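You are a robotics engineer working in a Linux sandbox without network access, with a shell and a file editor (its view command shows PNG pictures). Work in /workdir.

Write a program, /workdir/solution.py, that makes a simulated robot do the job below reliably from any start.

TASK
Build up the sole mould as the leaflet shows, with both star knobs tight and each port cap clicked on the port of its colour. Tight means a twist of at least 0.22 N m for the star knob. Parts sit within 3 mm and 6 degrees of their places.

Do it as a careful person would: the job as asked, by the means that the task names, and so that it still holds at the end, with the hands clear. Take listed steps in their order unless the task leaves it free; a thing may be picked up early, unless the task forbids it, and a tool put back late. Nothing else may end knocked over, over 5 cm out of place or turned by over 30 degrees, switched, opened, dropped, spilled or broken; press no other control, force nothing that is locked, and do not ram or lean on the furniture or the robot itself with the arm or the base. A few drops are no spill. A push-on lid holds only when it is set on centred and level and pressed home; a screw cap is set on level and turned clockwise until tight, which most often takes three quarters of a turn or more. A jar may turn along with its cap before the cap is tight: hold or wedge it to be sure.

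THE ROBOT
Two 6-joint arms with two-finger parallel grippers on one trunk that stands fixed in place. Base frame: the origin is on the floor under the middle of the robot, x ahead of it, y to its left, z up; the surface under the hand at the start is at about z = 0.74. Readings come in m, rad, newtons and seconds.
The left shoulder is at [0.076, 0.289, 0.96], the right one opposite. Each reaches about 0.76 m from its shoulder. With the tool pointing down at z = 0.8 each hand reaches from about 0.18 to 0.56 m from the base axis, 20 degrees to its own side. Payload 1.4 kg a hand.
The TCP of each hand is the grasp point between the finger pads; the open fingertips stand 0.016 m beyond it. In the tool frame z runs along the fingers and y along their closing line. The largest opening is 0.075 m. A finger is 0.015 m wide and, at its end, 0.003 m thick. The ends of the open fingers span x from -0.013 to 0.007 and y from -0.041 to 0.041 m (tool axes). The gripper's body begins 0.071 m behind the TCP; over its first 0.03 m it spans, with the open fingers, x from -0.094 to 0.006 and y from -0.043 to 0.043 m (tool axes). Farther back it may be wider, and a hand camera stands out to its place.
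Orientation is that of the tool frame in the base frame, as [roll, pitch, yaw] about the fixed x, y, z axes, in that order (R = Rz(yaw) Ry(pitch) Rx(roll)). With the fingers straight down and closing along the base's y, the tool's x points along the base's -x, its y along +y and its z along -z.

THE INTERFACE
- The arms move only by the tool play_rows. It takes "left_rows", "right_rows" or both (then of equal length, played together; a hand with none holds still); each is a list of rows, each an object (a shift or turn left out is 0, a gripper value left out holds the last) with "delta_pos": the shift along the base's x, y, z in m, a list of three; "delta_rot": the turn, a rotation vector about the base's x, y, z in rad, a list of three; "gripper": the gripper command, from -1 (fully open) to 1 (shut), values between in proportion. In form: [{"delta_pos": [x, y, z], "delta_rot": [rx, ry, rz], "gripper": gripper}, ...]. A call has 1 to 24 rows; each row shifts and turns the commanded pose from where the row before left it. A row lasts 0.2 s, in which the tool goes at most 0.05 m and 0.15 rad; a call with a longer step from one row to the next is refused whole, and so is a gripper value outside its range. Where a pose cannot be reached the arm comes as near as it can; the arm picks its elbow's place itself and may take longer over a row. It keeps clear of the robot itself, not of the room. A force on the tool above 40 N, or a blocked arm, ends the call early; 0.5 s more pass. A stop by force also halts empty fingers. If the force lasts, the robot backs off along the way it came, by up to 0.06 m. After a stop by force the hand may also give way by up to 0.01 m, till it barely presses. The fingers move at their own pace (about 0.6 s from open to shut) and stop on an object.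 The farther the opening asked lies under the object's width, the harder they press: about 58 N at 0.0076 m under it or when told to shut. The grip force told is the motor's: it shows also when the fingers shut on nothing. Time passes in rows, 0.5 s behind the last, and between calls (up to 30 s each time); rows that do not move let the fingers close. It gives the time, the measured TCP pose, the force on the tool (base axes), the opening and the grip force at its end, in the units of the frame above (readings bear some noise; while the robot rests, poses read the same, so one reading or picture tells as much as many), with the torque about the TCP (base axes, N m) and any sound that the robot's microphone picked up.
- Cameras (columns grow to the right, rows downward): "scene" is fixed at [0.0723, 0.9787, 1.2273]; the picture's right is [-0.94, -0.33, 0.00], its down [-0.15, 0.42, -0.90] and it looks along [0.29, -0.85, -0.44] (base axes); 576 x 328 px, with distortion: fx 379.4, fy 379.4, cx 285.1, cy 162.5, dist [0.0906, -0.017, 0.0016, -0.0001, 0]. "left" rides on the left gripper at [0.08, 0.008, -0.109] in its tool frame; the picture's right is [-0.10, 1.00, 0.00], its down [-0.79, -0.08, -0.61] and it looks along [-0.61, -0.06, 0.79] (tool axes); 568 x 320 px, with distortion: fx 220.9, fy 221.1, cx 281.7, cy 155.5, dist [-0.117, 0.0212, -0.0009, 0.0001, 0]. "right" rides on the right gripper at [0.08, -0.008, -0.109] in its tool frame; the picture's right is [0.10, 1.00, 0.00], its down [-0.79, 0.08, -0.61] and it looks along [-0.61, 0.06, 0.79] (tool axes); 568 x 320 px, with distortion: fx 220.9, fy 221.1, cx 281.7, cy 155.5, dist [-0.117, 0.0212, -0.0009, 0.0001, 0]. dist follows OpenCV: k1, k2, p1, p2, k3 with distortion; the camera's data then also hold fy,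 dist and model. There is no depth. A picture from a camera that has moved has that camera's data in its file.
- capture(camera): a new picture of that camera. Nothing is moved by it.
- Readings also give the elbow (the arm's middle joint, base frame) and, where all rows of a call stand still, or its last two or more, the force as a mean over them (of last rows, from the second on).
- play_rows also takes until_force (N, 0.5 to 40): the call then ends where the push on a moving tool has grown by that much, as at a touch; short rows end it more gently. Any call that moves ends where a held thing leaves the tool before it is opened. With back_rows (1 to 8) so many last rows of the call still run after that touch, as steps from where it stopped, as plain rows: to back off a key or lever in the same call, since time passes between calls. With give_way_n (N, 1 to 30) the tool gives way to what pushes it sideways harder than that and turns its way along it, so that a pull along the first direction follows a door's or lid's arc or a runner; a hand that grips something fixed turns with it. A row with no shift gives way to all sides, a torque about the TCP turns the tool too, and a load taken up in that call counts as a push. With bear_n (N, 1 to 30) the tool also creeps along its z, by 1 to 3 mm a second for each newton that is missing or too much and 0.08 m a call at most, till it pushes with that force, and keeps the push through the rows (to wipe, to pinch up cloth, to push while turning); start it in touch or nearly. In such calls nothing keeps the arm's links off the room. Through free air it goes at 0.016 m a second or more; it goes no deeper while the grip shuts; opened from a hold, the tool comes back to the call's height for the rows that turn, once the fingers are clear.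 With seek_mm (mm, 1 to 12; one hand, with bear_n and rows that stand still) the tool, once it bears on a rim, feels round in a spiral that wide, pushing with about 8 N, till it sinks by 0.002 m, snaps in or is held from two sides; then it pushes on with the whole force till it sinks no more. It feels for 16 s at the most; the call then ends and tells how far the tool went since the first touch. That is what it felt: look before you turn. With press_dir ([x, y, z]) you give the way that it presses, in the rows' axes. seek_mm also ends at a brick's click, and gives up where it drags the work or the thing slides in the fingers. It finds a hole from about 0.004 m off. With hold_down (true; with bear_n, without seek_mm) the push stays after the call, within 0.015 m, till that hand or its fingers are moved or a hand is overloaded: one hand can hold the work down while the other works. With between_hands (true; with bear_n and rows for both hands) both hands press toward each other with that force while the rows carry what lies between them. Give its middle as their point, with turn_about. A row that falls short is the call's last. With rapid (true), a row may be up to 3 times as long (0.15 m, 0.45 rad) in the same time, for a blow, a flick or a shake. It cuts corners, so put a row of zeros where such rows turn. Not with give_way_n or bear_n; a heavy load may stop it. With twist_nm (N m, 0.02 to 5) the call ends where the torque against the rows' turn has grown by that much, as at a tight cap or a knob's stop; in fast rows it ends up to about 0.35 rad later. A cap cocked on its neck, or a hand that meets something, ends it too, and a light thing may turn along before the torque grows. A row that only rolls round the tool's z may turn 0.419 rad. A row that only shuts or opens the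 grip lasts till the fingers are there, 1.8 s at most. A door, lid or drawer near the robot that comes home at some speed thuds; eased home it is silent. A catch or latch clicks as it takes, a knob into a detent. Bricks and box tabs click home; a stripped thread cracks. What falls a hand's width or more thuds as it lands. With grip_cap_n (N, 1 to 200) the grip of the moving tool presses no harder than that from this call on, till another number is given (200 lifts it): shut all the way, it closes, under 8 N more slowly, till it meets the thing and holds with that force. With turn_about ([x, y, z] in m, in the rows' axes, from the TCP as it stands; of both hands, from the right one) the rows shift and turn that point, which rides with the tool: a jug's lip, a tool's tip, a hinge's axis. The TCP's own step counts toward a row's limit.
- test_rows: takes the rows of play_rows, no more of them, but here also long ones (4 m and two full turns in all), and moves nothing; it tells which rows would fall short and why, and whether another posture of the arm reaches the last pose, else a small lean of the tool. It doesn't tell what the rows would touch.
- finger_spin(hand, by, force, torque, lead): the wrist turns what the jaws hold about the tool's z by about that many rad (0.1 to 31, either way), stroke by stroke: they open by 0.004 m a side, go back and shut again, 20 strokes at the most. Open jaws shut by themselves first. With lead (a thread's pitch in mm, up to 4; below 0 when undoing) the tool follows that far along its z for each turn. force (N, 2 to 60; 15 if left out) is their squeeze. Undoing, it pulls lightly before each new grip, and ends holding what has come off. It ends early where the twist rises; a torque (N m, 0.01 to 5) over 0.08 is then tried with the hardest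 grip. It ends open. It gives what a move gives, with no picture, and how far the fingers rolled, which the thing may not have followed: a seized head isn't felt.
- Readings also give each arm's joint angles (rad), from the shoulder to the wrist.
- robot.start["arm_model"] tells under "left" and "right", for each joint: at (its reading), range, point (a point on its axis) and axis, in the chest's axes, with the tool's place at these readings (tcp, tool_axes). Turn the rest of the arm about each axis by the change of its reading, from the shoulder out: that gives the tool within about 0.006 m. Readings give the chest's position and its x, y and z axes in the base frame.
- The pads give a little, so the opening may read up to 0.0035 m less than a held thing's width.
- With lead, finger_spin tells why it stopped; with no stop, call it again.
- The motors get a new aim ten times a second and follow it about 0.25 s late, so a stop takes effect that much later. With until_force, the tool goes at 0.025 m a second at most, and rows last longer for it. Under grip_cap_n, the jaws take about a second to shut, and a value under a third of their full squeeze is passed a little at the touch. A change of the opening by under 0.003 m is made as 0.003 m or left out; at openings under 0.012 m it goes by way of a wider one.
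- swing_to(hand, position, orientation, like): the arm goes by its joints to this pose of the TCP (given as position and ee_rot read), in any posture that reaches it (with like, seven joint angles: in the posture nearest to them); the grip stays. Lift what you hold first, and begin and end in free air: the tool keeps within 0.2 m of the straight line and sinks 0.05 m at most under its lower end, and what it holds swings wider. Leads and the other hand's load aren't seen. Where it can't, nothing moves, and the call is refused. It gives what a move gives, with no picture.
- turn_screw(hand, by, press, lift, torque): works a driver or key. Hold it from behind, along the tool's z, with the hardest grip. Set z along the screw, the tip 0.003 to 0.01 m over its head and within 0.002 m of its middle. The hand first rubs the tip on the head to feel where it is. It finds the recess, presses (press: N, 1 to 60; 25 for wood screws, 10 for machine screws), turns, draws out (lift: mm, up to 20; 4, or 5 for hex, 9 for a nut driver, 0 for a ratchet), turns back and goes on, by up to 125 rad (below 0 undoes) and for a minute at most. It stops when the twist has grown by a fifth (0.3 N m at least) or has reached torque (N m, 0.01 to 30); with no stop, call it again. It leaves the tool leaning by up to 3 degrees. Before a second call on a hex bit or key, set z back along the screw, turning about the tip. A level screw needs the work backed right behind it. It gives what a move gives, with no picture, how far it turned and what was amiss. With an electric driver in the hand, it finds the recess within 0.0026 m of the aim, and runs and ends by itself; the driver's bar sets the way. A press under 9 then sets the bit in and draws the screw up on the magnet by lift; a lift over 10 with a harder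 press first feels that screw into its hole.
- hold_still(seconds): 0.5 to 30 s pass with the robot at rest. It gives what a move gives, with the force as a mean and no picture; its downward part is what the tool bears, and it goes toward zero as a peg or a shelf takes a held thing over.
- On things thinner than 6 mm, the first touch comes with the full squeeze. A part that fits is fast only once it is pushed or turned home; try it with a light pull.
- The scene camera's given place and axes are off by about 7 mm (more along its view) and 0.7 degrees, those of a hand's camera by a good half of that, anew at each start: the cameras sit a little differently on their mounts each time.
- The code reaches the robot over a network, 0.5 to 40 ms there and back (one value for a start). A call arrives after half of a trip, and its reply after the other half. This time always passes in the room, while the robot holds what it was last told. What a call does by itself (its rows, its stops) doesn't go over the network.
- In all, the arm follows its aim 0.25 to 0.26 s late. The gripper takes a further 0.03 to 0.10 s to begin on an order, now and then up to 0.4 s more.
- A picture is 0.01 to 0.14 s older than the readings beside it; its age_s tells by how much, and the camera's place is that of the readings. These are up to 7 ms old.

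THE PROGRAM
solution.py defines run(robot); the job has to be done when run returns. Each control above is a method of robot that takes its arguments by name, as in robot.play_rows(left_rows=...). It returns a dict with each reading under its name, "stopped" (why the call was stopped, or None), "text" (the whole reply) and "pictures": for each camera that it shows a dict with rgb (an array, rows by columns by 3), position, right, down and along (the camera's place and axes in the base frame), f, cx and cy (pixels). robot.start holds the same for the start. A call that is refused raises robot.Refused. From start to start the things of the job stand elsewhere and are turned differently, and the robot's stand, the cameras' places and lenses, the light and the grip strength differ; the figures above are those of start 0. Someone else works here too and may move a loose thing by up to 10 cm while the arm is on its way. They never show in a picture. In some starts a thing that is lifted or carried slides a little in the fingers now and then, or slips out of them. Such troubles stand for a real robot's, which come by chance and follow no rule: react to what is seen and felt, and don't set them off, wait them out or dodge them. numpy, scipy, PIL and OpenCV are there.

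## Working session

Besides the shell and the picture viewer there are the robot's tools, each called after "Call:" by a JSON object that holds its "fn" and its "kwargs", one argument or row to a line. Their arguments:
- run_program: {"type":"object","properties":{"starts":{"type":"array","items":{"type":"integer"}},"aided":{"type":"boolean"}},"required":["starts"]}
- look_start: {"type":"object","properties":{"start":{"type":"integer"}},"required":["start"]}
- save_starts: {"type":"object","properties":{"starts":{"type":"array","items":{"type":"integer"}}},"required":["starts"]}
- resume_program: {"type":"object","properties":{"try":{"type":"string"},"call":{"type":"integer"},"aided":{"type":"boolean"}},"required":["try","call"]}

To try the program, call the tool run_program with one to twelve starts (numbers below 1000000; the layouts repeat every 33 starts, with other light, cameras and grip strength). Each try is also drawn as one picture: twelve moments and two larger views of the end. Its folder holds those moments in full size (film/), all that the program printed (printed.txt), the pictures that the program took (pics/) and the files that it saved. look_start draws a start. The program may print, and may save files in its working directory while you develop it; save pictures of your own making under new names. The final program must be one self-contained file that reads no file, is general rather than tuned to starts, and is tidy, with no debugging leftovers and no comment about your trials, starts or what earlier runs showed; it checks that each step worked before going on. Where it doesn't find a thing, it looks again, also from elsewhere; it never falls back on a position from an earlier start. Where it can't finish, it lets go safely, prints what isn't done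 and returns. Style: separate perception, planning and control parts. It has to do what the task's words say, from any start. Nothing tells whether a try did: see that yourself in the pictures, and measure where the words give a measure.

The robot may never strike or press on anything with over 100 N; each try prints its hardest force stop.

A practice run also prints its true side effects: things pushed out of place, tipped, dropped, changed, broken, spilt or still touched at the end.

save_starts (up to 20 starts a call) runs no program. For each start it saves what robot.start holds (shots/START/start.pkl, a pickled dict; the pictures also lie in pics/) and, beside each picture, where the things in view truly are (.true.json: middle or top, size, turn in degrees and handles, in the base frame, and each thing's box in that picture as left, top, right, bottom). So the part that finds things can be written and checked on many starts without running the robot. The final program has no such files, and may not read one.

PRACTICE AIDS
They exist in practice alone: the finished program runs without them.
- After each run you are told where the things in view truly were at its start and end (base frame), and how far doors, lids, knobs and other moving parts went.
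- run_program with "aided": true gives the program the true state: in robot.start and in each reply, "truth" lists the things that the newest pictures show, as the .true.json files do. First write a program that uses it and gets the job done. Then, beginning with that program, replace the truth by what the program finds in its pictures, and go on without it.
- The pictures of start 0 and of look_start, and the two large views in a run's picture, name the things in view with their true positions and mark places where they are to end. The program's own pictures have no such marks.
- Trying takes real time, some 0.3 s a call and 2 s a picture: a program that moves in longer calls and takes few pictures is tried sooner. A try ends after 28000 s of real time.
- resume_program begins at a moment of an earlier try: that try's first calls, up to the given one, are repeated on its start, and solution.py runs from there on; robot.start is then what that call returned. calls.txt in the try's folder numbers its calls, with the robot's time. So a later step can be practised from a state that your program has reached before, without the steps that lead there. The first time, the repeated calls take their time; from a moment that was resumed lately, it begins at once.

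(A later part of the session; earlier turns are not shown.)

```bash
cd /workdir; cat src/e_scene.py
```

```text
# Ranges of log(red / green), log(blue / green) and log(green), all relative to the table's colour.
# A fourth range, where there is one, tells yellow from brown.
PAINTS = {
    'metal': [(-.04, .08), (-.04, .08), (-1., .8)],
    'steel': [(-.04, .2), (-.27, .08), (-1.1, .5)],
    'brass': [(.04, .4), (-1.6, -.3), (-1.7, .5), (-3, -.2)],
    'slate': [(-.11, -.01), (.05, .17), (-1.3, -.4)],
    'black': [(-.06, .09), (-.06, .09), (-3, -.7)],
    'red': [(.65, 2.5), (-.5, .4), (-3, 0)],
    'blue': [(-2, -.35), (.33, 1.5), (-2, .2)],
    'wood': [(.12, .45), (-.42, -.12), (-1.5, .2)],
    'table': [(-.04, .04), (-.04, .04), (-.3, .3)],
    'paper': [(.02, .09), (-.12, -.025), (-.5, .4)],
}


def likeness(colours, paint):
    """How well colours, taken relative to the table's, match a paint: from 0 to 1."""
    red, green, blue = np.moveaxis(np.log(colours + .02), -1, 0)
    values = red - green, blue - green, green, 3 * red + 2 * blue - 5 * green
    return np.exp(-.5 * sum(((value - np.clip(value, low, high)) / min((high - low) / 4, .1)) ** 2
                            for value, (low, high) in zip(values, PAINTS[paint])))


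def slots(colours):
    """How much a top view shows thin dark lines on a lighter ground: from 0 to 1."""
    grey = colours[..., 1]
    ground = cv2.morphologyEx(grey, cv2.MORPH_CLOSE, np.ones((3, 3)))
    return np.clip(6 * (1 - grey / (ground + .02)) - .4, 0, 1)


def end_evidence(view, kind, T, blockers):
    """How clearly a picture shows the spotted and the plain end of a round part where pose T has them: 1 at best."""
    spotted, plain, radius = kind.ends
    evidence = 0
    for z, other, sign in ((spotted, plain, 1), (plain, spotted, -1)):
        points = apply(T, np.c_[np.vstack([circle(0, 0, 1.2, 4), circle(0, 0, radius, 12)]), np.full(16, z)] * MM)
        away = view.camera[:3, 3] - points[0]
        sharpness = np.sign(z - other) * (T[:3, 2] @ away) / norm(away) ** 2 * radius * MM * view.focal[0]
        if sharpness > 2 and view.shows(points, blockers).mean() > .85:
            colours = np.log(view.sample(view.rgb, view.project(points)[None])[0] + 12.)
            unlike = norm(colours[:4].mean(0) - np.median(colours[4:], 0))
            evidence += sign * np.clip(unlike / .3 - 1, -1, 1) * min(1, (sharpness - 2) / 2.5)
    return evidence


def rod_evidence(view, T, blockers):
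    """How clearly a picture shows a smooth stripe where pose T has a lying pin, and none beyond its ends: 1 at best."""
    axis = apply(T, np.outer(np.arange(-18, 77, 1.25), (0, 0, MM)))
    across = unit(np.cross(T[:3, 2], view.camera[:3, 3] - axis))[:, None] * np.arange(-6.25, 6.3, 1.25)[:, None] * MM
    grey = np.log(view.sample(view.rgb, view.project(axis[:, None] + across)).mean(2) + 12)
    lengthwise, crosswise = ((slope ** 2).mean(1).reshape(-1, 4).mean(1) for slope in np.gradient(grey))
    stripe = np.clip((crosswise - 3 * lengthwise) / (crosswise + lengthwise + .002), 0, 1)
    shown = view.shows(axis[2::4], blockers)
    inner = stripe[4:-4][shown[4:-4]]
    if len(inner) > 5:
        yield max(0, inner.mean() - max((stripe * shown)[:3].mean(), (stripe * shown)[-3:].mean()))


def barrel_is_broken(view, T):
    """Whether a picture shows a sharp step along the barrel of a pin in pose T; a true barrel is smooth."""
    eye = apply(inv(T), view.camera[:3, 3])
    margin = 6 + 5 * min(3, abs(eye[2] - 29 * MM) / norm(eye[:2]))
    axis = apply(T, np.outer(np.arange(margin, 58 - margin, .5), (0, 0, MM)))
    across = unit(np.cross(T[:3, 2], view.camera[:3, 3] - axis))[:, None] * np.linspace(-1.5, 1.5, 5)[:, None] * MM
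    colours = np.log(view.sample(view.rgb, view.project(axis[:, None] + across)).mean(1) + 12)
    shown = view.shows(axis, view.blockers)
    return (norm(colours[4:] - colours[:-4]) * shown[4:] * shown[:-4]).max() > .4


def grid_points(x0, x1, y0, y1, step, z=0.):
    return np.dstack(np.meshgrid(np.arange(x0, x1 + step / 2, step), np.arange(y0, y1 + step / 2, step), z)).reshape(-1, 3)


def outline_template(kind, yaw):
    """Points and weights that match the edge field and the paint of a part lying flat in a top view."""
    T = kind.resting(0, 0, 0, yaw, 0)
    points, tangents = kind.shape.outline(apply(inv(T), (0, 0, 1)))
    edges = np.c_[-doubled((tangents @ T[:3, :3].T)[:, :2]), np.zeros(len(points))] / len(points)
    return apply(T, np.vstack([points, kind.body])), np.vstack([edges, [(0, 0, .2 / len(kind.body))] * len(kind.body)])


def doubt_about(T, point, mm, degrees):
    """A doubt given in the base's axes about a point of a body, as the covariance of the body's twist."""
    A = adjoint(inv(T) @ shift(*apply(T, point)))
    return A @ spread(np.array(mm), np.array(degrees)) @ A.T


class Relief:
    """The height of some bodies above each place of the table."""
    CORNER, STEP, CELLS = np.array([-.2, -.8]), 2 * MM, (900, 600)

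    def __init__(self, bodies):
        self.height = np.full(self.CELLS, TABLE, np.float32)
        for shape, T in bodies:
            for corners in shape.corners:
                points = apply(T, corners)
                cells = np.clip((points[:, :2] - self.CORNER) / self.STEP, 0, np.array(self.CELLS[::-1]) - 1)
                low, high = cells.min(0).astype(int), cells.max(0).astype(int) + 2
                patch = self.height[low[1]:high[1], low[0]:high[0]]
                layer = np.zeros_like(patch)
                cv2.fillConvexPoly(layer, cv2.convexHull(np.int32((cells - low) * 16)), float(points[:, 2].max()), shift=4)
                np.maximum(patch, layer, out=patch)

    def widened(self, margin):
        n = 2 * round(abs(margin) / self.STEP) + 1
        wider = copy.copy(self)
        wider.height = (cv2.dilate if margin > 0 else cv2.erode)(self.height, cv2.getStructuringElement(cv2.MORPH_ELLIPSE, (n, n)))
        return wider

    def at(self, points):
        x, y = (np.clip((points[..., k] - self.CORNER[k]) / self.STEP + .5, 0, self.CELLS[1 - k] - 1).astype(np.int32)
                for k in (0, 1))
        return self.height[y, x]

    def clearance(self, poses, points):
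        """For each pose, the least height of some points of that frame above the relief."""
        points = np.float32(np.c_[points, np.ones(len(points))])
        least = [np.zeros(0)]
        for k in range(0, len(poses), 400):
            placed = (np.float32(poses[k:k + 400, :3]) @ points.T).transpose(0, 2, 1)
            least.append((placed[..., 2] - self.at(placed)).min(1))
        return np.concatenate(least)

    def bears(self, kind, T, margin):
        """Whether a part in that pose lies on the relief, neither in it nor above it, if its place may be off by a margin."""
        corners = apply(T, kind.corners)
        heights = self.at(corners + np.c_[circle(0, 0, margin, 8), np.zeros(8)][:, None])
        gap = corners[:, 2] - heights
        return gap.min() < kind.props[0] + 3 * MM and gap.max(0).min() > (-9 if kind.radius > .02 else -3) * MM

    def levels(self, points):
        """The heights under some points, the most frequent first, without the rare ones."""
        heights, counts = np.unique(self.at(points), return_counts=True)
        return [float(heights[k]) for k in np.argsort(-counts)[:3] if counts[k] > .04 * len(points)]


class Part:
    """One part of the mould. Its pose is None while it is not known; once seated it follows the base."""

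    def __init__(self, kind):
        self.name, self.kind = kind, KINDS[kind]
        self.pose = self.spot = self.seat = self.hand = self.grasp = None
        self.down = None        # the way of its weight in the tool frame when it was last seen held

    @property
    def loose(self):
        return self.pose is not None and self.seat is None and not self.hand

    @property
    def missing(self):
        return self.pose is None and self.seat is None and not self.hand

    def lay(self, T):
        self.pose, self.spot = T, apply(T, self.kind.middle)


class Probe:
    """Scores many places of a part at once against one picture, by its edges and its paint."""

    def __init__(self, view, kind, point, surroundings):
        self.view, self.kind, self.blockers = view, kind, view.blockers + surroundings
        reach = np.array(list(itertools.product((-1, 1), repeat=3))) * (kind.radius + .015)
        image, self.corner = view.crop(view.project(point + reach), 2)
        self.paint = np.float32(likeness(image / view.white, kind.paint))

    def scores(self, T, shifts):
        edges = Edges(self.view, self.kind.shape, T, self.blockers)
        body = apply(T, self.kind.body[::1 + len(self.kind.body) // 14])
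        body = body[self.view.shows(body, self.blockers)]
        if not len(body):
            return np.zeros(len(shifts))
        paint = View.sample(self.paint, self.view.project(body + shifts[:, None]) - self.corner).mean(1)
        return (edges.agreement(np.c_[shifts @ T[:3, :3], 0 * shifts], 1.2) - .2 * len(edges.points)) * paint


SLIDE = np.r_[np.full(3, 6 * MM), np.array([2, 8, 2]) * DEG]       # how far a part may slide in the fingers
Find = namedtuple('Find', 'score pose share paint contrast ends')


class Scene:
    """What is known of the table, and how that is read from the hand cameras' pictures."""
    REGION = (.14, .78, -.46, .8)

    def __init__(self, calibration, kinds):
        self.calibration, self.parts = calibration, [Part(kind) for kind in kinds]
        self.leaflet, self.table, self.whites = None, None, {}
        self.hints = {}     # by kind of part: places and yaws at which a closer look may find a missing one
        self.mishaps = []   # tool poses at which the present step has gone wrong
        self.voids = []     # places at which the fingers have closed on nothing

    @property
    def base(self):
        return self.calibration.mark('base')

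    def pose_of(self, part):
        return part.pose if part.seat is None else self.base @ part.seat

    def fixtures(self, but=None):
        marks = [(LANDMARKS[name], self.calibration.mark(name)) for name in self.calibration.marks]
        return marks + [(p.kind.shape, self.pose_of(p)) for p in self.parts if p.seat is not None and p is not but]

    def bodies(self, but=None):
        return self.fixtures(but) + [(p.kind.shape, p.pose) for p in self.parts if p.loose and p is not but]

    def relief(self, but=None):
        return Relief(self.bodies(but) + [(PLATFORM, np.eye(4))] + [(LEAFLET, self.leaflet)] * (self.leaflet is not None))

    def surroundings(self, point, radius, but=None):
        """The solids near a point that may hide something there."""
        pieces = []
        for shape, T in self.bodies(but):
            pieces += [planes @ inv(T) + (0, 0, 0, .3 * MM) for corners, planes in zip(shape.corners, shape.solids.pieces)
                       if (planes @ np.r_[apply(inv(T), point), 1]).max() < radius + .05]
        return Solids(pieces)

    def locate(self, views):
        for view in views:
            self.calibration.locate(view)
            view.white = self.whites.get(view.hand)

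    # ---- the landmarks, and the calibration that they give -----------------------------

    def calibrate(self, views):
        self.locate(views)
        for hand in HANDS:
            self.sight_fingers([v for v in views if v.hand == hand])
        self.calibration.solve(2, robust=False)
        self.locate(views)
        self.find_base(views)
        self.whites = {hand: self.table_colour([v for v in views if v.hand == hand]) for hand in HANDS}
        self.locate(views)
        self.find_boards(views)
        for _ in range(3):
            del self.calibration.sightings[len(HANDS):]
            for view, name in itertools.product(views, LANDMARKS):
                fit = fit_pose([view], LANDMARKS[name], self.calibration.mark(name), spread(2, .5), reaches=(5, 3, 2, 1.5))
                if fit.hits > max(20, .4 * fit.edges):
                    self.calibration.add(view, name, fit)
            self.calibration.solve(3)
            self.locate(views)
        self.calibration.carry_on(0)
        self.find_leaflet(views)
        self.find_table(views)

    def sight_fingers(self, views):
        """The fingers stay put in a hand's pictures, while all else changes."""
        view = copy.copy(views[0])
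        view.rgb = np.sort([v.rgb for v in views], 0)[int(.8 * len(views))]
        shape, doubt = gripper_shape(view.width), self.calibration.doubt_of(view, 'fingers')
        T = search_pose([view], shape, view.tool, doubt, own_gripper=False)
        self.calibration.add(view, 'fingers', fit_pose([view], shape, T, doubt, own_gripper=False))

    @staticmethod
    def table_colour(views):
        colours = []
        for view in views:
            colour, quality = view.look_at(grid_points(.25, .65, -.35, .6, .01, TABLE)[None])
            colour = colour[quality > 0]
            if len(colour):
                colours.append(np.median(colour[colour[:, 1] >= np.percentile(colour[:, 1], 70)], 0))
        return np.median(colours, 0)

    @staticmethod
    def base_fits(view):
        """Good fits of the base that start from a red and a blue spot at the ports' distance."""
        red, green, blue = np.moveaxis(view.rgb.astype(float), 2, 0)
        spots = []
        for mask in ((red > 1.9 * green) & (red > 1.6 * blue) & (red > 60), (blue > 2 * red) & (blue > 1.4 * green) & (blue > 60)):
            _, _, stats, middles = cv2.connectedComponentsWithStats(mask.astype(np.uint8))
            spots.append([m for m, area in zip(middles[1:], stats[1:, 4]) if 15 <= area <= 1500])
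        for pair in itertools.product(*spots):
            a, b = view.on_plane(pair, TABLE + BASE_HEIGHT * MM)
            if abs(norm(b - a) / norm(np.subtract(*PORTS.values()) * MM) - 1) < .15:
                T = flat(*(a + b) / 2, np.arctan2(*(b - a)[1::-1])) @ shift(y=-PORTS['red'][1] * MM)
                T = search_pose([view], LANDMARKS['base'], T, spread(np.array([4, 4, 12]), np.array([3, 3, 1.5])))
                fit = fit_pose([view], LANDMARKS['base'], T, spread(20, 5), reaches=(6, 4, 3, 2, 1.5))
                if fit.hits > max(80, .75 * fit.edges):
                    yield fit

    def find_base(self, views):
        calibration, shape = self.calibration, LANDMARKS['base']
        fits = {view: fit for view in views for fit in self.base_fits(view)}
        if not fits:
            raise Trouble('the mould base is not in sight')
        best = max(fits.values(), key=lambda fit: fit.hits).pose
        calibration.marks['base'] = flat(*best[:2, 3], TABLE + BASE_HEIGHT * MM, yaw_of(best))
        for view, fit in fits.items():
            calibration.add(view, 'base', fit)
        calibration.solve(3, robust=False)
        calibration.solve(2)
        shown = {view: len(Edges(view, shape, self.base, view.blockers).points) for view in views if view not in fits}
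        for view in sorted((v for v in shown if shown[v] >= 40), key=shown.get, reverse=True):
            calibration.locate(view)
            doubt = calibration.doubt_of(view, 'base')
< truncated lines 298-382 >
...r pose T. On uneven ground it may lean."""
        corners = apply(T, kind.corners)
        level = np.ptp(ground.widened(4 * MM).at(corners)) < MM and abs(corners[:, 2].min() - ground.at(corners[0])) < 2 * MM
        finds = [fit_pose(views, kind.shape, T, doubt_about(T, kind.middle, (3, 3, .4), (.4, .4, 8)), surroundings)]
        if not level:
            lean = min(12., .012 / kind.radius / DEG / 2)
            doubt = doubt_about(T, kind.middle, (2.5, 2.5, 3), (lean, lean, min(5., lean)))
            T = search_pose(views, kind.shape, T, doubt, surroundings, (2.5, 1.5, 1))
            finds.append(fit_pose(views, kind.shape, T, doubt, surroundings, (3, 2, 1.5)))
        flat_find, *leaning = (self.judge(views, kind, fit, surroundings) for fit in finds)
        return leaning[0] if leaning and leaning[0].score > 1.1 * flat_find.score + 2 else flat_find

    def examine(self, views, part, spot, yaw, ground):
        """The best account of a part lying within a centimetre or so of a spot."""
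        kind = part.kind
        levels = ground.levels(spot * (1, 1, 0) + grid_points(-1, 1, -1, 1, .25) * min(kind.radius, .04))
        point = np.r_[spot[:2], levels[0] + kind.middle[2]]
        surroundings = self.surroundings(point, kind.radius, part)
        views = self.best_views(views, kind, point, surroundings)
        probes = [Probe(view, kind, point, surroundings) for view in views[:3]]
        shifts, step, guesses = grid_points(-12, 12, -12, 12, 1.5) * MM, min(18 * DEG, 4 * MM / kind.radius), []
        shifts = shifts[norm(shifts) < 13.5 * MM]
        for level, prop, pitch in itertools.product(levels if views else [], kind.props, kind.rests):
            for a in kind.yaws(pitch, step) if yaw is None else yaw + np.add.outer((0, np.pi), (-step, 0, step)).ravel():
                T = kind.resting(*spot[:2], level + prop, a, pitch)
                score = sum(probe.scores(T, shifts) for probe in probes)
                T = shift(*shifts[score.argmax()]) @ T
                if ground.bears(kind, T, 6 * MM):
                    guesses.append((score.max(), pitch, T))
        guesses.sort(key=lambda guess: -guess[0])
        guesses = guesses[:2] + [g for g in guesses[2:] if kind.symmetry == 1 or g[1] not in (guesses[0][1], guesses[1][1])][:1]
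        finds = [self.settle_fit(views, kind, T, surroundings, ground) for score, _, T in guesses if score > .6 * guesses[0][0] > 0]
        if kind.ends:
            over = shift(*kind.middle) @ turn(1, np.pi) @ shift(*-kind.middle)
            finds += [self.settle_fit(views, kind, find.pose @ over, surroundings, ground) for find in finds[:1]]
        return max(finds, key=lambda find: find.score, default=None)

    @staticmethod
    def spots(top, kind, free):
        """Places, with yaws where they tell, at which a top view looks like a part of this kind."""
        like = top.mean(lambda colours: likeness(colours, kind.paint))[..., 0]
        if kind.slotted or kind.paint not in ('metal', 'steel'):
            marks = top.mean(slots)[..., 0] * like * free if kind.slotted else like * free
            size = .3 * kind.radius / top.step
            response = cv2.GaussianBlur(marks, (0, 0), size) - cv2.GaussianBlur(marks, (0, 0), 4 * size)
            peaks = top.peaks(response * free, 0 * response, 4 if kind.slotted else 6, .02)
            yield from ((T[:3, 3], None) for score, T in peaks if score > max(.07, .25 * peaks[0][0]))
        if kind.paint in ('metal', 'steel', 'slate'):
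            if kind.paint == 'steel':
                channels = top.mean(lambda colours: np.log(colours[..., 1] + .05))
                stripe = grid_points(-.024, .024, -.004, .004, top.step)
                weights = np.cos(stripe[:, 1:2] / .004 * np.pi)
                weights -= weights.mean()
                template, pitch = lambda yaw: (apply(turn(2, yaw), stripe), 6 * weights / len(stripe)), np.pi / 2
            else:
                channels = np.dstack([top.field * top.free[..., None], like])
                template, pitch = functools.partial(outline_template, kind), 0
            score, yaw = top.match(channels, template, kind.yaws(pitch, 2 * top.step / kind.radius))
            yield from ((T[:3, 3], yaw_of(T) if kind.symmetry else None)
                        for score, T in top.peaks(score * free, yaw, 5 if kind.paint == 'steel' else 3, .02) if score > .35)

    def top_views(self, views, region, ground):
        """A fine top view for the small parts and a coarse one for the large, without what is known there."""
        broad = ground.widened(-18 * MM).widened(18 * MM)
        tops = [TopView(views, region, TABLE + z * MM, step * MM, broad) for z, step in ((17, 2), (29, 3.5))]
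        for top in tops:
            top.free = top.seen & self.on_table(top.points, 0)
            on_base = apply(inv(self.base), top.points)[..., :2] / MM
            top.mould = (abs(on_base) < (141, 81)).all(-1)
            for port in PORTS.values():
                top.free &= norm(on_base - port) > 16
            steps = cv2.morphologyEx(ground.at(top.points), cv2.MORPH_GRADIENT, np.ones((7, 7))) > MM
            top.field = top.mean(lambda colours: edge_field(170 * colours, 1.2), 2)
            top.field *= (np.where(steps, .4, 1) * self.on_table(top.points, .012))[..., None]
        return tops

    def on_table(self, points, margin):
        inside = (points[..., :2] @ self.table[:, :2].T + self.table[:, 2]).max(-1) < -margin
        if self.leaflet is not None:
            x, y, _ = np.moveaxis(apply(inv(self.leaflet), points), -1, 0)
            inside &= (x < -margin) | (abs(y) > .225 + margin)
        return inside

    def find_table(self, views):
        top = TopView(views, self.REGION, TABLE, 5 * MM)
        bare = top.mean(lambda colours: likeness(colours, 'table'))[..., 0] > .5
        bare = cv2.morphologyEx(np.uint8(bare), cv2.MORPH_OPEN, np.ones((5, 5))) > 0
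        marks = [apply(T, shape.corners[0]) for shape, T in self.fixtures()]
        self.table = hull(np.vstack([top.points[bare]] + marks)[:, :2])

    def rack_places(self, name):
        places = {'pin': [(*p, 0) for p in RACK_PINS], 'sprue': [(*RACK_SPRUE, RACK_HEIGHT - 8)]}.get(name, [])
        return [self.calibration.mark('parts board') @ shift(*np.array(p) * MM) for p in places]

    def confirm(self, views, part, T, doubt):
        """Fits a part where it is expected."""
        point = apply(T, part.kind.middle)
        surroundings = self.surroundings(point, part.kind.radius, part)
        views = self.best_views(views, part.kind, point, surroundings)
        return self.judge(views, part.kind, fit_pose(views, part.kind.shape, T, doubt, surroundings), surroundings)

    @staticmethod
    def slides(part, view):
        """The twists about the point of contact by which a held part may be seen to have slid: along its weight, or any way if it is heavy."""
        kind, grasp = part.kind, part.grasp
        ray = unit(grasp.touch - (inv(view.tool) @ view.camera)[:3, 3])
        moves = [unit(way * (1, 0, 1)) * length * MM for way in (-view.tool[2, :3], part.down) for length in np.arange(-5, 25.1, 1.25)]
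        moves = [move for move in moves if norm(np.cross(move, ray)) > max(1.5 * MM, .3 * norm(move))]
        moves += list(np.roll(grid_points(-7.5, 10, -10, 10, 1.25), -1, 1) * MM) if kind.mass or kind.symmetry > 1 else []
        pads = np.roll(grid_points(0, 15, -5, 5, 5), -1, 1) * MM
        moves = [move for move in moves if kind.shape.solids.distance(apply(grasp.tool, pads - move)).min() < MM]
        turns = list(itertools.product((0,), (-2, 0, 2), (-2, 0, 2) if kind.symmetry == 1 else (0,)))
        return np.array([np.r_[move, np.array(angles) * DEG] for move in moves + [np.zeros(3)] for angles in turns])

    def in_hand(self, views, part, doubt):
        """Fits a part between the fingers, once as it was held and once as it may have slid. Poses are in the tool frame.

        The doubt is about the point of contact. The second find is None unless it is clearly the better one.
        """
        kind, contact, slides = part.kind, part.grasp.held @ part.grasp.contact, self.slides(part, views[0])
        A, back, views = adjoint(part.grasp.contact), inv(part.grasp.contact), [view.from_tool() for view in views]

        def broken(T):
            return part.name == 'pin' and all(barrel_is_broken(view, T) for view in views)

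        steady = self.judge(views, kind, fit_pose(views, kind.shape, part.grasp.held, A @ doubt @ A.T), Solids([]))
        guesses, refuted = [], broken(steady.pose)
        for pitch, spin in itertools.product(np.arange(-18, 19, 6) * DEG if kind.symmetry == 1 else (0,),
                                             kind.yaws(0, 9 * DEG) if kind.symmetry > 1 else (0,)):
            T = contact @ turn(1, pitch) @ back @ turn(2, spin)
            edges = [Edges(view, kind.shape, T, view.blockers) for view in views]
            twists = slides @ adjoint(inv(T) @ contact).T
            score = sum(e.agreement(twists, 1.5) for e in edges) / np.sqrt(sum(len(e.points) for e in edges) + 20)
            score -= (((slides + (0, 0, 0, 0, pitch, 0)) / SLIDE) ** 2).sum(1) / 10 * (not refuted)
            guesses += [(score[k], T @ from_twist(twists[k])) for k in np.argsort(-score)[:40]]
        T = next((T for _, T in sorted(guesses, key=lambda guess: -guess[0]) if not broken(T)), None)
        if T is None:
            return steady, None
        A = adjoint(inv(T) @ contact)
        slid = self.judge(views, kind, fit_pose(views, kind.shape, T, A @ spread(np.array([.8, .4, .8]), 1.5) @ A.T, reaches=(3, 2, 1.5)), Solids([]))
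        better = slid.share > max(steady.share + (.08 if kind.mass else .2), .55) and slid.paint > .8 * steady.paint
        return steady, slid if better or refuted and slid.share > .4 else None

    def on_seat(self, views, part, seat, up_to):
        """Fits a part that stands on its seat or above it; a large one may be cocked. Gives the find and its height over the seat."""
        kind, seat = part.kind, (self.base if len(views) > 1 or views[0].base is None else views[0].base) @ seat
        surroundings = self.surroundings(seat[:3, 3], kind.radius, part)
        guesses = [shift(z=z) @ seat for z in np.arange(0, up_to, 2.5 * MM)]
        for z in np.arange(4 * MM, up_to, 10 * MM) if kind.symmetry == 1 else ():
            doubt = doubt_about(seat, kind.middle, (.7, .7, 3), np.array([1, 1, .1]) * .3 / kind.radius)
            guesses.append(search_pose(views, kind.shape, shift(z=z) @ seat, doubt, surroundings, (3, 2, 1.5)))
        finds = [self.judge(views, kind, fit_pose(views, kind.shape, T, spread(np.array([.4, .4, 1]), .5), surroundings, (2, 1.5)), surroundings)
                 for T in guesses]
        find = max(finds, key=lambda find: find.share - .1 * (find is not finds[0]))
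        return find, (apply(find.pose, kind.middle) - apply(seat, kind.middle))[2]

    def gone(self, views):
        """The loose parts whose places these pictures show bare."""
        for part in self.parts:
            if part.loose:
                points, likes = apply(part.pose, part.kind.body), []
                for view in views:
                    if norm(view.camera[:3, 3] - points[0]) < .3 and view.shows(points, view.blockers).all():
                        if view.shows(points, self.surroundings(points.mean(0), .05, part)).mean() > .7:
                            likes.append(likeness(view.colours(view.project(points)), part.kind.paint).mean())
                if likes and max(likes) < .1:
                    yield part

    def taken(self, kind, T, but=None):
        """Whether something else is known to be there, or nothing at all."""
        points = apply(T, kind.body)
        if sum(norm(void - apply(T, kind.middle)) < kind.radius for void in self.voids) > 1:
            return True
        others = [(p.kind, self.pose_of(p)) for p in self.parts if p is not but and not p.hand and self.pose_of(p) is not None]
        return any((other.shape.solids.placed(U).distance(points) < 0).mean() > .25
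                   or (kind.shape.solids.placed(T).distance(apply(U, other.body)) < 0).mean() > .25 for other, U in others)

    def search(self, views, region=REGION, wanted=None):
        """Looks in some pictures for all parts whose place is not known, for the large ones first."""
        ground = Relief(self.fixtures())
        tops = self.top_views(views, region, ground)
        self.debug = []
        for name, kind in sorted(KINDS.items(), key=lambda item: -np.ptp(item[1].corners[:, :2])):
            missing = sorted((p for p in self.parts if p.name == name and p.missing), key=lambda p: p is wanted)
            if not missing:
                continue
            part, top, tried = missing[-1], tops[int(kind.radius > .05)], []
            self.cover(tops)
            self.assign(missing, [self.confirm(views, part, T, doubt_about(T, (0, 0, 0), (1.5, 1.5, .4), (1.5, 1.5, 1)))
                                  for T in self.rack_places(name)])
            for area in (~top.mould, top.mould):
                for spot, yaw in self.spots(top, kind, top.free & area) if missing or part is wanted else []:
                    good = [f for _, f in tried if f and kind.accepts(f, .1) and not self.taken(kind, f.pose)]
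                    if yaw is not None and len(good) >= len(missing):
                        break
                    if not any(norm((apply(f.pose, kind.middle) - spot)[:2]) < .012 for f in good):
                        tried.append((spot, self.examine(views, part, spot, yaw, ground)))
                self.assign(missing, [find for _, find in tried])
            tried.sort(key=lambda t: -t[1].share * t[1].paint if t[1] else -.15)
            self.hints[name] = [(apply(f.pose, kind.middle), yaw_of(f.pose)) if f and f.paint > .3 else (spot, None) for spot, f in tried
                                if (missing or f and kind.accepts(f, -.1)) and not (f and self.taken(kind, f.pose))][:5]

    def cover(self, tops):
        """Takes the places of the known parts out of the search."""
        for part, top in itertools.product(self.parts, tops):
            if part.loose:
                middle = apply(part.pose, part.kind.middle)
                near = top.free & (norm(top.points - middle) < part.kind.radius + .02)
                top.free[near] = part.kind.shape.solids.placed(part.pose).distance(top.points[near] * (1, 1, 0) + middle * (0, 0, 1)) > 2 * MM

    def assign(self, missing, finds):
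        """Gives the best finds to the missing parts of a kind, and takes those off the list."""
        self.debug += [(missing[0].name, f) for f in finds if f and missing]
        for find in sorted(filter(None, finds), key=lambda find: -find.share * min(find.paint, .7) * (1 + find.contrast)):
            if missing and missing[0].kind.accepts(find) and not self.taken(missing[0].kind, find.pose):
                missing.pop().lay(find.pose)
```

```bash
cd /workdir; cat src/f_planning.py; cat devrun.py
```

```text
# ======================================================================================
# Planning
# ======================================================================================

HOVER = 40 * MM
CLEARANCE = 14 * MM
GAP = 18 * MM                   # by so much the fingers open wider than a part
CLUTTER = TABLE + 38 * MM       # a part that has not been found may reach this high
STROKE_STEP = .135
STROKE_ROWS = 24
FIRST_TURN = 70 * DEG           # a knob is turned at least this far before it is first let go
SLACKS = np.array([0, 2, 4, 8]) * MM
MARGINS = ((0, np.inf), (2, 5), (5, .6))        # how near the gripper comes to other things (mm), and the price of that
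TIGHT_MARGINS = ((-2, np.inf), (0, 3), (2, 1))
TOUCHES = np.array([(0, 0, 3), (0, 0, 8), (0, 0, 11), (0, 0, 13), (3, 0, 13)]) * MM


class Grasp(namedtuple('Grasp', 'tool touch width opening')):
    """The tool's pose in a part's frame, where in the tool frame the fingers touch, and their gap on and off the part."""

    @property
    def contact(self):
        return self.tool @ shift(*self.touch)

    @property
    def held(self):
        return inv(self.tool)

    @property
    def cost(self):
        return (self.touch[2] / (16 * MM)) ** 2 + abs(self.touch[0]) / (6 * MM)


def closing_skin(width, opening):
    """The opened gripper, and the room that its fingertips sweep as they close on a part of that width."""
    tips = [skin[skin[:, 2] > 0] for skin in (gripper_skin(width), gripper_skin((width + opening) / 2))]
    return np.vstack([gripper_skin(opening), *tips])


@functools.cache
def grasps_for(kind, gap):
    """The ways to hold a part: each grip, from each direction round the closing line, more or less deep."""
    tumbles, grasps = len(kind.rests) > 1, []
    for grip, width in kind.grips:
        endwise = abs(grip[2, 1]) > .5
        angles = np.arange(-165, 181, 15) if endwise else np.arange(-172.5, 181, 7.5) if tumbles else np.arange(-45, 46, 7.5)
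        if endwise and not kind.symmetry:
            angles = (-90, -30, 0, 30, 90)
        opening = min(OPEN, width + gap)
        skins = np.vstack([gripper_skin(opening), gripper_skin(width + 8 * MM)])
        for side, angle, touch in itertools.product((0, np.pi) if kind.symmetry or endwise else (0,), angles, TOUCHES):
            tool = grip @ turn(2, side) @ tool_pose((0, 0, 0), 0, angle * DEG) @ shift(*-touch)
            if kind.shape.solids.distance(apply(tool, skins)).min() > 1.5 * MM:
                grasps.append(Grasp(tool, touch, width, opening))
    return grasps


def spins_of(kind):
    """Turns about its z axis that leave a part as it was."""
    count = kind.symmetry or 24
    return np.array([turn(2, 2 * np.pi * k / count) for k in range(count)])


def levelled(kind, T):
    """The same pose of a round part, with its y axis level."""
    return T if kind.symmetry or lean_of(T) < 3 * DEG else T @ turn(2, np.arctan2(T[2, 1], T[2, 0]))


class Planner:
    """Rates tool poses and finds ways for the arms, against the scene as it stands. In a tight place it keeps less distance."""

    def __init__(self, scene, but=None, tight=False):
        self.scene, self.calibration = scene, scene.calibration
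        self.relief, self.gap = scene.relief(but), 6 * MM if tight else GAP
        self.margins = [(self.relief.widened(margin * MM), price) for margin, price in (TIGHT_MARGINS if tight else MARGINS)]
        self.wide, self.safe = self.relief.widened(12 * MM), self.relief.widened(12 * MM)
        self.safe.height = np.maximum(self.safe.height, CLUTTER)

    def costs(self, hand, tools, skin, hover):
        """What it costs to come down to each of a stack of tool poses; infinite where that cannot be."""
        linkage, flat_tools = self.calibration.linkages[hand], tools.reshape(-1, 4, 4)
        tilt = np.arccos(np.clip(-flat_tools[:, 2, 2], -1, 1))
        roll = abs(flat_tools[:, 2, 1])
        cost = np.where((tilt < 58 * DEG) & (roll < .4), (tilt / (35 * DEG)) ** 2 + 2 * roll, np.inf)
        ok = np.isfinite(cost)
        cost[ok] += np.maximum(*(linkage.strain(self.calibration.angles(hand, shift(z=lift) @ flat_tools[ok])) for lift in (0, hover)))
        tips = skin[:, 2] > -12 * MM
        for relief, price in self.margins:
            ok = np.isfinite(cost)
            room = np.minimum((relief.clearance(flat_tools[ok], skin[tips]) - 1.2 * MM) / (1.5 * MM),
                              (relief.clearance(flat_tools[ok], skin[~tips]) - 3 * MM) / (5 * MM))
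            cost[ok] += np.where(room > 0, np.maximum(1 - room, 0) ** 2 / len(self.margins), price)
        for T in self.scene.mishaps:
            near = norm((flat_tools[:, :3, 3] - T[:3, 3]) * (1, 1, .25)) < .02
            cost += 2.5 * near * (np.tensordot(flat_tools[:, :3, :3], T[:3, :3]) > 1 + 2 * np.cos(20 * DEG))
        return cost.reshape(tools.shape[:-2])

    def room(self, hand, postures, points):
        tools = np.array([self.calibration.true_frames(hand, q, 0)[-1] for q in postures])
        return self.safe.clearance(tools, points).min()

    def way(self, hand, start, goal, points, clearance):
        """Postures that lead up from one posture, then over everything to another; points ride on the tool."""
        raised = self.calibration.linkages[hand].raised
        lifts = [next((h for h in np.arange(0, .16, .01) if self.room(hand, [raised(q, h)], points) > clearance), .1)
                 for q in (start, goal)]
        most, best = 0, None
        for more, detour in itertools.product(np.arange(0, .15, .02), (False, True)):
            up, down = ([raised(q, h) for h in np.linspace(0, lift + more, 1 + int(np.ceil((lift + more) / .03)))]
                        for q, lift in zip((start, goal), lifts))
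            middle = [np.r_[q[0], .25, 1.5, 1.2, q[4:]] for q in (up[-1], down[-1])] * detour
            across = [up[-1], *middle, down[-1]]
            room = self.room(hand, np.vstack([np.linspace(a, b, 3 + int(norm(b - a) / .06)) for a, b in zip(across, across[1:])]), points)
            if room > most:
                most, best = room, (up[1:], middle + down[::-1])
            if room > clearance:
                break
        if best is None:
            self.scene.mishaps.append(self.calibration.true_frames(hand, goal, 0)[-1])
            raise Trouble(f'no clear way for the {hand} arm')
        return best

    def poke(self, point, opening):
        """The hand and the tool pose with which to set the fingertips on a point."""
        tips = [(tilt, (FINGER[0, 2 if tilt > 0 else 1] if tilt else FINGER[0, 1:3].mean(), 0, FINGER[0, 0])) for tilt in range(-10, 41, 10)]
        tools = np.array([tool_pose(point, yaw * DEG, tilt * DEG) @ shift(*-np.array(tip) * MM) for yaw in range(0, 360, 15) for tilt, tip in tips])
        costs = {hand: self.costs(hand, shift(z=6 * MM) @ tools, gripper_skin(opening), hover=25 * MM) for hand in HANDS}
        hand = min(HANDS, key=lambda hand: costs[hand].min())
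        if not np.isfinite(costs[hand].min()):
            raise Trouble('no room for the fingertips')
        return hand, tools[costs[hand].argmin()]

    def stroke(self, kind, seat):
        """The hand and its tool poses, in the seat's frame, for the longest clockwise turn that it can give a knob."""
        (grip, width), best = kind.grips[0], (-np.inf, None, None)
        for hand, tilt in itertools.product(HANDS, np.arange(-10, 41, 10) * DEG):
            tools = np.array([tool_pose((0, 0, grip[2, 3]), yaw, tilt) @ shift(z=-5 * MM) for yaw in np.arange(0, -4 * np.pi, -STROKE_STEP)])
            easy = self.costs(hand, seat @ tools, closing_skin(width, width + GAP), hover=15 * MM) < .35 + (tilt / (35 * DEG)) ** 2
            ends = np.flatnonzero(np.diff(np.r_[0, easy, 0])).reshape(-1, 2)
            for first, last in ends:
                if (last - first) * STROKE_STEP - 3 * abs(tilt) > best[0] and last - first > 3:
                    best = (last - first) * STROKE_STEP - 3 * abs(tilt), hand, tools[max(first, (first + last - STROKE_ROWS) // 2):last][:STROKE_ROWS + 1]
        if best[1] is None:
            raise Trouble('no room to turn the knob')
        return best[1:]

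    def viewpoints(self, point, distance):
        """Tool poses from which a hand's camera sees a point at about that distance, with their costs."""
        found = []
        for hand, farther in itertools.product(HANDS, (0, .015, .03, .05)):
            camera = self.calibration.mount(hand)
            aims = [shift(*-apply(camera, unit(np.array([x, -.22, 1])) * (distance + farther))) for x in (-.4, 0, .4)]
            tools = np.array([tool_pose(point, yaw * DEG, tilt * DEG) @ aim for aim in aims
                              for yaw in range(0, 360, 15) for tilt in range(-30, 31, 10)])
            tools = tools[np.isfinite(self.calibration.linkages[hand].strain(self.calibration.angles(hand, tools)))]
            tools = tools[self.safe.clearance(tools, gripper_skin(OPEN)) > CLEARANCE + MM]
            cost = self.costs(hand, tools, gripper_skin(OPEN), hover=0) + farther / .025
            found += [(c, hand, T, unit((T @ camera)[:3, 3] - point)) for c, T in zip(cost, tools) if np.isfinite(c)]
        return found


class Route:
    """How a part gets to its seat: at once, or by way of free spots where it is set down and taken anew."""

    def __init__(self, planner, part, step=None):
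        self.planner, self.part, self.kind, self.step = planner, part, part.kind, step
        self.seat = step and planner.scene.base @ shift(z=step.release) @ step.seat
        self.regrasp = 6. if part.name == 'pin' else 3.
        self.grasps = grasps_for(self.kind, planner.gap)
        self.stations, self.onward = [], None

    def rate(self, hand, poses, grasps, slacks=(0,), hover=HOVER):
        """Costs by pose of the part and by grasp; poses is a stack for all grasps, or one for each.

        At a price, the tool may stay higher by one of the slacks.
        """
        tools = poses.reshape(len(poses), -1, 4, 4) @ np.array([g.tool for g in grasps])
        cost, widths = np.empty(tools.shape[:2]), np.array([g.width for g in grasps])
        for width, opening in {(g.width, g.opening) for g in grasps}:
            alike, skin = widths == width, closing_skin(width, opening)
            cost[:, alike] = np.min([self.planner.costs(hand, shift(z=slack) @ tools[:, alike], skin, hover) + slack / (2 * MM)
                                     for slack in slacks], 0)
        return cost

    def free_spots(self, T):
        """Level places, not too close together, that have room for the part in the attitude of pose T."""
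        planner, radius = self.planner, self.kind.radius
        outline = hull(apply(T, self.kind.corners)[:, :2])
        foot = grid_points(-radius, radius, -radius, radius, min(radius / 3, .012))
        foot = foot[(foot[:, :2] @ outline[:, :2].T + outline[:, 2]).max(1) < 4 * MM]
        points, under = self.places, self.places[:, None] + foot
        free = (planner.wide.at(under).max(1) < points[:, 2] + MM) & (self.sunk.at(under).min(1) > points[:, 2] - MM)
        points, spots = points[free], []
        points = points[planner.scene.on_table(points[:, None] + foot, .02).all(1)]
        while len(points) and len(spots) < 8:
            spots.append(points[0])
            points = points[norm(points - points[0]) > .06]
        return spots

    def list_places(self):
        """Points on the table and the boards; the uncrowded ones between the arms come first."""
        relief = self.planner.relief
        points = grid_points(.24, .56, -.3, .6, .01)
        points[:, 2] = relief.at(points)
        points = points[points[:, 2] < TABLE + (BOARD_HEIGHT + 1) * MM]
        crowding = (relief.at(points[:, None] + grid_points(-.05, .05, -.05, .05, .01)) - points[:, 2:]).clip(0, .03).mean(1)
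        self.places = points[np.argsort(norm(points[:, :2] - (.35, 0)) + 30 * crowding)]
        self.sunk = relief.widened(-6 * MM)

    def leaning(self, poses, grasps):
        """By pose and grasp, how a part is let go to come to rest in that pose; it may lean to spare the hand a steep tilt."""
        contacts = np.array([g.contact for g in grasps])
        placed = poses[:, None] @ contacts
        tilt = np.arctan2(-placed[..., 2, 0], -placed[..., 2, 2])
        lean = np.sign(tilt) * np.clip(abs(tilt) - 30 * DEG, 0, self.kind.leeway)
        turns = np.tile(np.eye(4), (*lean.shape, 1, 1))
        turns[..., :3, :3] = Rotation.from_rotvec(lean.reshape(-1, 1) * (0, 1, 0)).as_matrix().reshape(*lean.shape, 3, 3)
        leant = placed @ turns @ np.linalg.inv(contacts)
        leant[..., 2, 3] = -(leant[..., 2, :3] @ self.kind.corners.T).min(-1)
        return leant

    def put_costs(self, hand, grasps, slacks=(0,)):
        """For each station and grasp, the cost and the pose of setting the part down there."""
        costs, poses = [], []
        for variants, spots in self.stations:
            options = self.leaning(variants, grasps)
            askew = np.arccos(np.clip((options[..., 2, :3] * variants[:, None, 2, :3]).sum(-1), -1, 1))
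            for spot in spots:
                cost = self.rate(hand, shift(*spot) @ options, grasps, slacks) + 3 * askew
                costs.append(cost.min(0))
                poses.append(shift(*spot) @ options[cost.argmin(0), np.arange(len(grasps))])
        return np.array(costs), np.array(poses)

    def add_stations(self, pitch):
        """Adds free spots at which the part can rest at that pitch."""
        for yaw in self.kind.yaws(pitch, 30 * DEG if pitch or self.kind.symmetry == 1 else np.pi):
            T = self.kind.resting(0, 0, 0, yaw, pitch)
            self.stations.append((T @ spins_of(self.kind), self.free_spots(T)[:4 if pitch else 8]))

    def plan_stations(self, pitch):
        """Adds stations, and finds what it costs to go on from each."""
        self.list_places()
        self.add_stations(pitch)
        poses = [shift(*spot) @ variants for variants, spots in self.stations for spot in spots]
        if not poses:
            raise Trouble('no free spot on the table')
        take = {h: np.array([self.rate(h, T, self.grasps).min(0) for T in poses]) + [g.cost for g in self.grasps] for h in HANDS}
        put = {h: self.put_costs(h, self.grasps)[0] for h in HANDS}
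        for _ in range(3):
            self.onward = self.regrasp + np.min([(take[h] + self.holding[h]).min(1) for h in HANDS], 0)
            self.holding = {h: np.minimum(self.holding[h], (put[h] + self.onward[:, None]).min(0)) for h in HANDS}

    def seat_costs(self, hand, grasps, slacks=(0,)):
        """Costs by spin and grasp. A push along the fingers is the surest."""
        slant = np.array([np.arccos(np.clip(-g.tool[2, 2], -1, 1)) for g in grasps])
        turns = (0, -FIRST_TURN / 2, -FIRST_TURN) if self.part.name == 'knob' else (0,)
        hover = max(HOVER, self.step.hover - self.step.release)
        costs = [self.rate(hand, self.seat @ turn(2, angle) @ spins_of(self.kind), grasps, slacks, hover) for angle in turns]
        return np.mean(costs, 0) + (slant / (30 * DEG)) ** 2

    def pick(self):
        """The cost of the best route, and the hand, the part's pose and the grasp that it begins with."""
        poses = levelled(self.kind, self.part.pose) @ spins_of(self.kind)
        first = {h: self.rate(h, poses, self.grasps) + [g.cost for g in self.grasps] for h in HANDS}
        self.holding = {h: self.seat_costs(h, self.grasps).min(0) for h in HANDS}
        for stops, pitch in enumerate((0, np.pi / 2) if lean_of(self.part.pose) > 45 * DEG else (0,), 1):
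            if min((first[h] + self.holding[h]).min() for h in HANDS) > stops * (self.regrasp + 1.5):
                self.plan_stations(pitch)
        hand = min(HANDS, key=lambda h: (first[h] + self.holding[h]).min())
        total = first[hand] + self.holding[hand]
        spin, index = np.unravel_index(total.argmin(), total.shape)
        return total.min(), hand, poses[spin], self.grasps[index]

    def aside(self, hand, grasp):
        """The easiest pose in which to set a held part down on a free spot."""
        self.list_places()
        for pitch in self.kind.rests[::-1] if self.part.name == 'pin' else self.kind.rests:
            self.add_stations(pitch)
            cost, poses = self.put_costs(hand, [grasp], SLACKS)
            if cost.min(initial=np.inf) < 6:
                break
        if not np.isfinite(cost.min(initial=np.inf)):
            raise Trouble(f'no place to put the {self.part.name}')
        return poses[cost.argmin(), 0]

    def put(self, hand, grasp):
        """Where a held part goes next: whether that is its seat, and its pose there."""
        seat = self.seat_costs(hand, [grasp], SLACKS[:2] if self.step.fastened else SLACKS)[:, 0]
        if not self.stations and not np.isfinite(seat.min()):
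            self.plan_stations(0)
        if self.stations:
            cost, poses = self.put_costs(hand, [grasp], SLACKS)
            total = cost[:, 0] + np.minimum(self.onward, 50)
            if total.min() < seat.min():
                return False, poses[total.argmin(), 0]
        if not np.isfinite(seat.min()):
            raise Trouble(f'no place to put the {self.part.name}')
        return True, self.seat @ spins_of(self.kind)[seat.argmin()]
"""Dev harness: logs calls and kept views."""
import sys,pickle,time,traceback,os,glob,re
os.environ['OMP_NUM_THREADS']=os.environ['OPENBLAS_NUM_THREADS']='1'
from sol import *
cv2.setNumThreads(1); Find.__new__.__defaults__=(0,); Grasp.__new__.__defaults__=(.075,)
np.set_printoptions(precision=1,suppress=True,linewidth=200)
TN={'heel':'heel insert','waist':'waist insert','toe':'toe insert','vent':'vent plug','pin':'guide pin','outer ring':'outer side ring','inner ring':'inner side ring','plate':'core plate','sprue':'sprue bush','collar':'clamp collar','knob':'star knob','red cap':'red port cap','blue cap':'blue port cap'}
class Spy:
    def __init__(s,r): s.r=r; s.start=r.start; s.Refused=r.Refused; s.f=open('texts.txt','w'); s.n=0; s.truth=None; s.last=None
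    def __getattr__(s,name):
        def f(**k):
            out=getattr(s.r,name)(**k); s.n+=1; s.truth=out.get('truth',s.truth)
            if name!='capture':
                s.last=out; h=k.get('hand') or ('left' if 'left_rows' in k else 'right')
                t=out['text']; t=' '.join(l for l in t.split('\n') if not l.startswith(('left_','right_','chest','clock','left joints allow','right joints allow')))
                s.f.write(f"{s.n} {name} {[(a,len(b) if a.endswith('rows') else b) for a,b in k.items()]} {out.get('stopped')} F{out.get(h+'_wrist_force')} M{out.get(h+'_moment')} w{out.get(h+'_grip_width')} | {t[:400]}\n"); s.f.flush()
            return out
        return f
class DevJob(Job):
    def __init__(s,robot,resume=None):
        s.spy=Spy(robot); s.spy.note=s.note; s.out=open('log.txt','w'); s.k=open('kept.pkl','wb')
        if resume is None: Job.__init__(s,s.spy); return
        run,n=resume; d=pickle.load(open(glob.glob(f'/workdir/runs/{run}*')[0]+f'/snap{n}.pkl','rb'))
        s.__dict__.update(d); s.spy.n=n; s.arms={h:Arm(s.spy,h,s.scene.calibration) for h in HANDS}
        for p in s.scene.parts: p.kind=KINDS[p.name]; p.grasp=None
        s.scene.mishaps=[]; s.scene.voids=[]
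        s.to_do=STEPS[sum(p.seat is not None for p in s.scene.parts):]; s.survey=lambda:None
    def note(s,*w): print(f'[{s.spy.n}]',*w,file=s.out,flush=True)
    def keep(s,*t): pickle.dump((s.spy.n,*t),s.k); s.k.flush()
    def snap(s,name=None):
        if name: pickle.dump(s.scene,open(name+'.pkl','wb'))
        else: pickle.dump({k:v for k,v in s.__dict__.items() if k not in('spy','out','k','arms','survey')},open(f'snap{s.spy.n}.pkl','wb')); s.note('snap')
    def check_grasp(s,part,*a):
        g0=part.grasp; r=Job.check_grasp(s,part,*a); tr=s.spy.truth
        if tr:
            tr=tr['things'] if isinstance(tr,dict) else tr; T=s.held_pose(part); m=apply(T,part.kind.middle)
            c=[t for t in tr if t['name']==TN[part.name] and norm(t['centre']-m)<.04]; b=[t for t in tr if t['name']=='mould base']
            if b: s.spy.true_base=flat(*b[0]['centre'][:2],.762,b[0]['yaw']*DEG)
            B=s.spy.__dict__.get('true_base')
            if c and B is not None:
                t=min(c,key=lambda t:norm(t['centre']-m)); x=apply(s.scene.base@inv(B),t['centre'])
                s.note('      true-est (tool axes)',s.arms[part.hand].tool[:3,:3].T@(x-m)*1e3,'tilt',t['tilt'],'est',round(lean_of(T)/DEG,1))
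                s.keep('truth',part.name,[],dict(g0=tuple(g0),doubt=a,centre=x,t=t,dyaw=yaw_of(s.scene.base@inv(B))))
        return r
    def install(s,part,step):
        s.snap(); s.note('STEP',[k for k,x in enumerate(STEPS) if x is step][0],step.kind,'t',s.spy.last and s.spy.last['clock'])
        Job.install(s,part,step); s.truly(step.kind)
    def truly(s,name):
        if not s.spy.truth: return
        s.spy.capture(camera='scene'); tr=s.spy.truth
        tr=tr['things'] if isinstance(tr,dict) else tr
        b=[t for t in tr if t['name']=='mould base']
        if not b: return
        B=flat(*b[0]['centre'][:2],.762,b[0]['yaw']*DEG)
        for t in tr:
            x=apply(inv(B),t['centre'])*1e3
            if t['name']==TN[name] and abs(x[0])<140 and abs(x[1])<80: s.note('  TRUE',name,x,'z',(np.array(t['foot_top_z'])-.762)*1e3,'tilt',t['tilt'],'yaw',t['yaw']-b[0]['yaw'])
def guarded(job,f):
    try: f()
    except Exception: job.note(traceback.format_exc()[-700:]); print('EXC')
    job.snap('scene')
def full(robot,resume=None,steps=None):
    job=DevJob(robot,resume); t=time.time()
    if steps: job.to_do=job.to_do[:steps]
    for stage in (job.build,job.stand_clear):
        try: stage()
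        except Exception as e: job.note(traceback.format_exc()[-900:]); print('STOP',repr(e)[:100])
    job.note('END',[s.kind for s in job.to_do],'real',round(time.time()-t),'cpu',round(time.process_time()),'MB',__import__('resource').getrusage(0).ru_maxrss//1024); print('left',len(job.to_do)); job.snap('scene')
```

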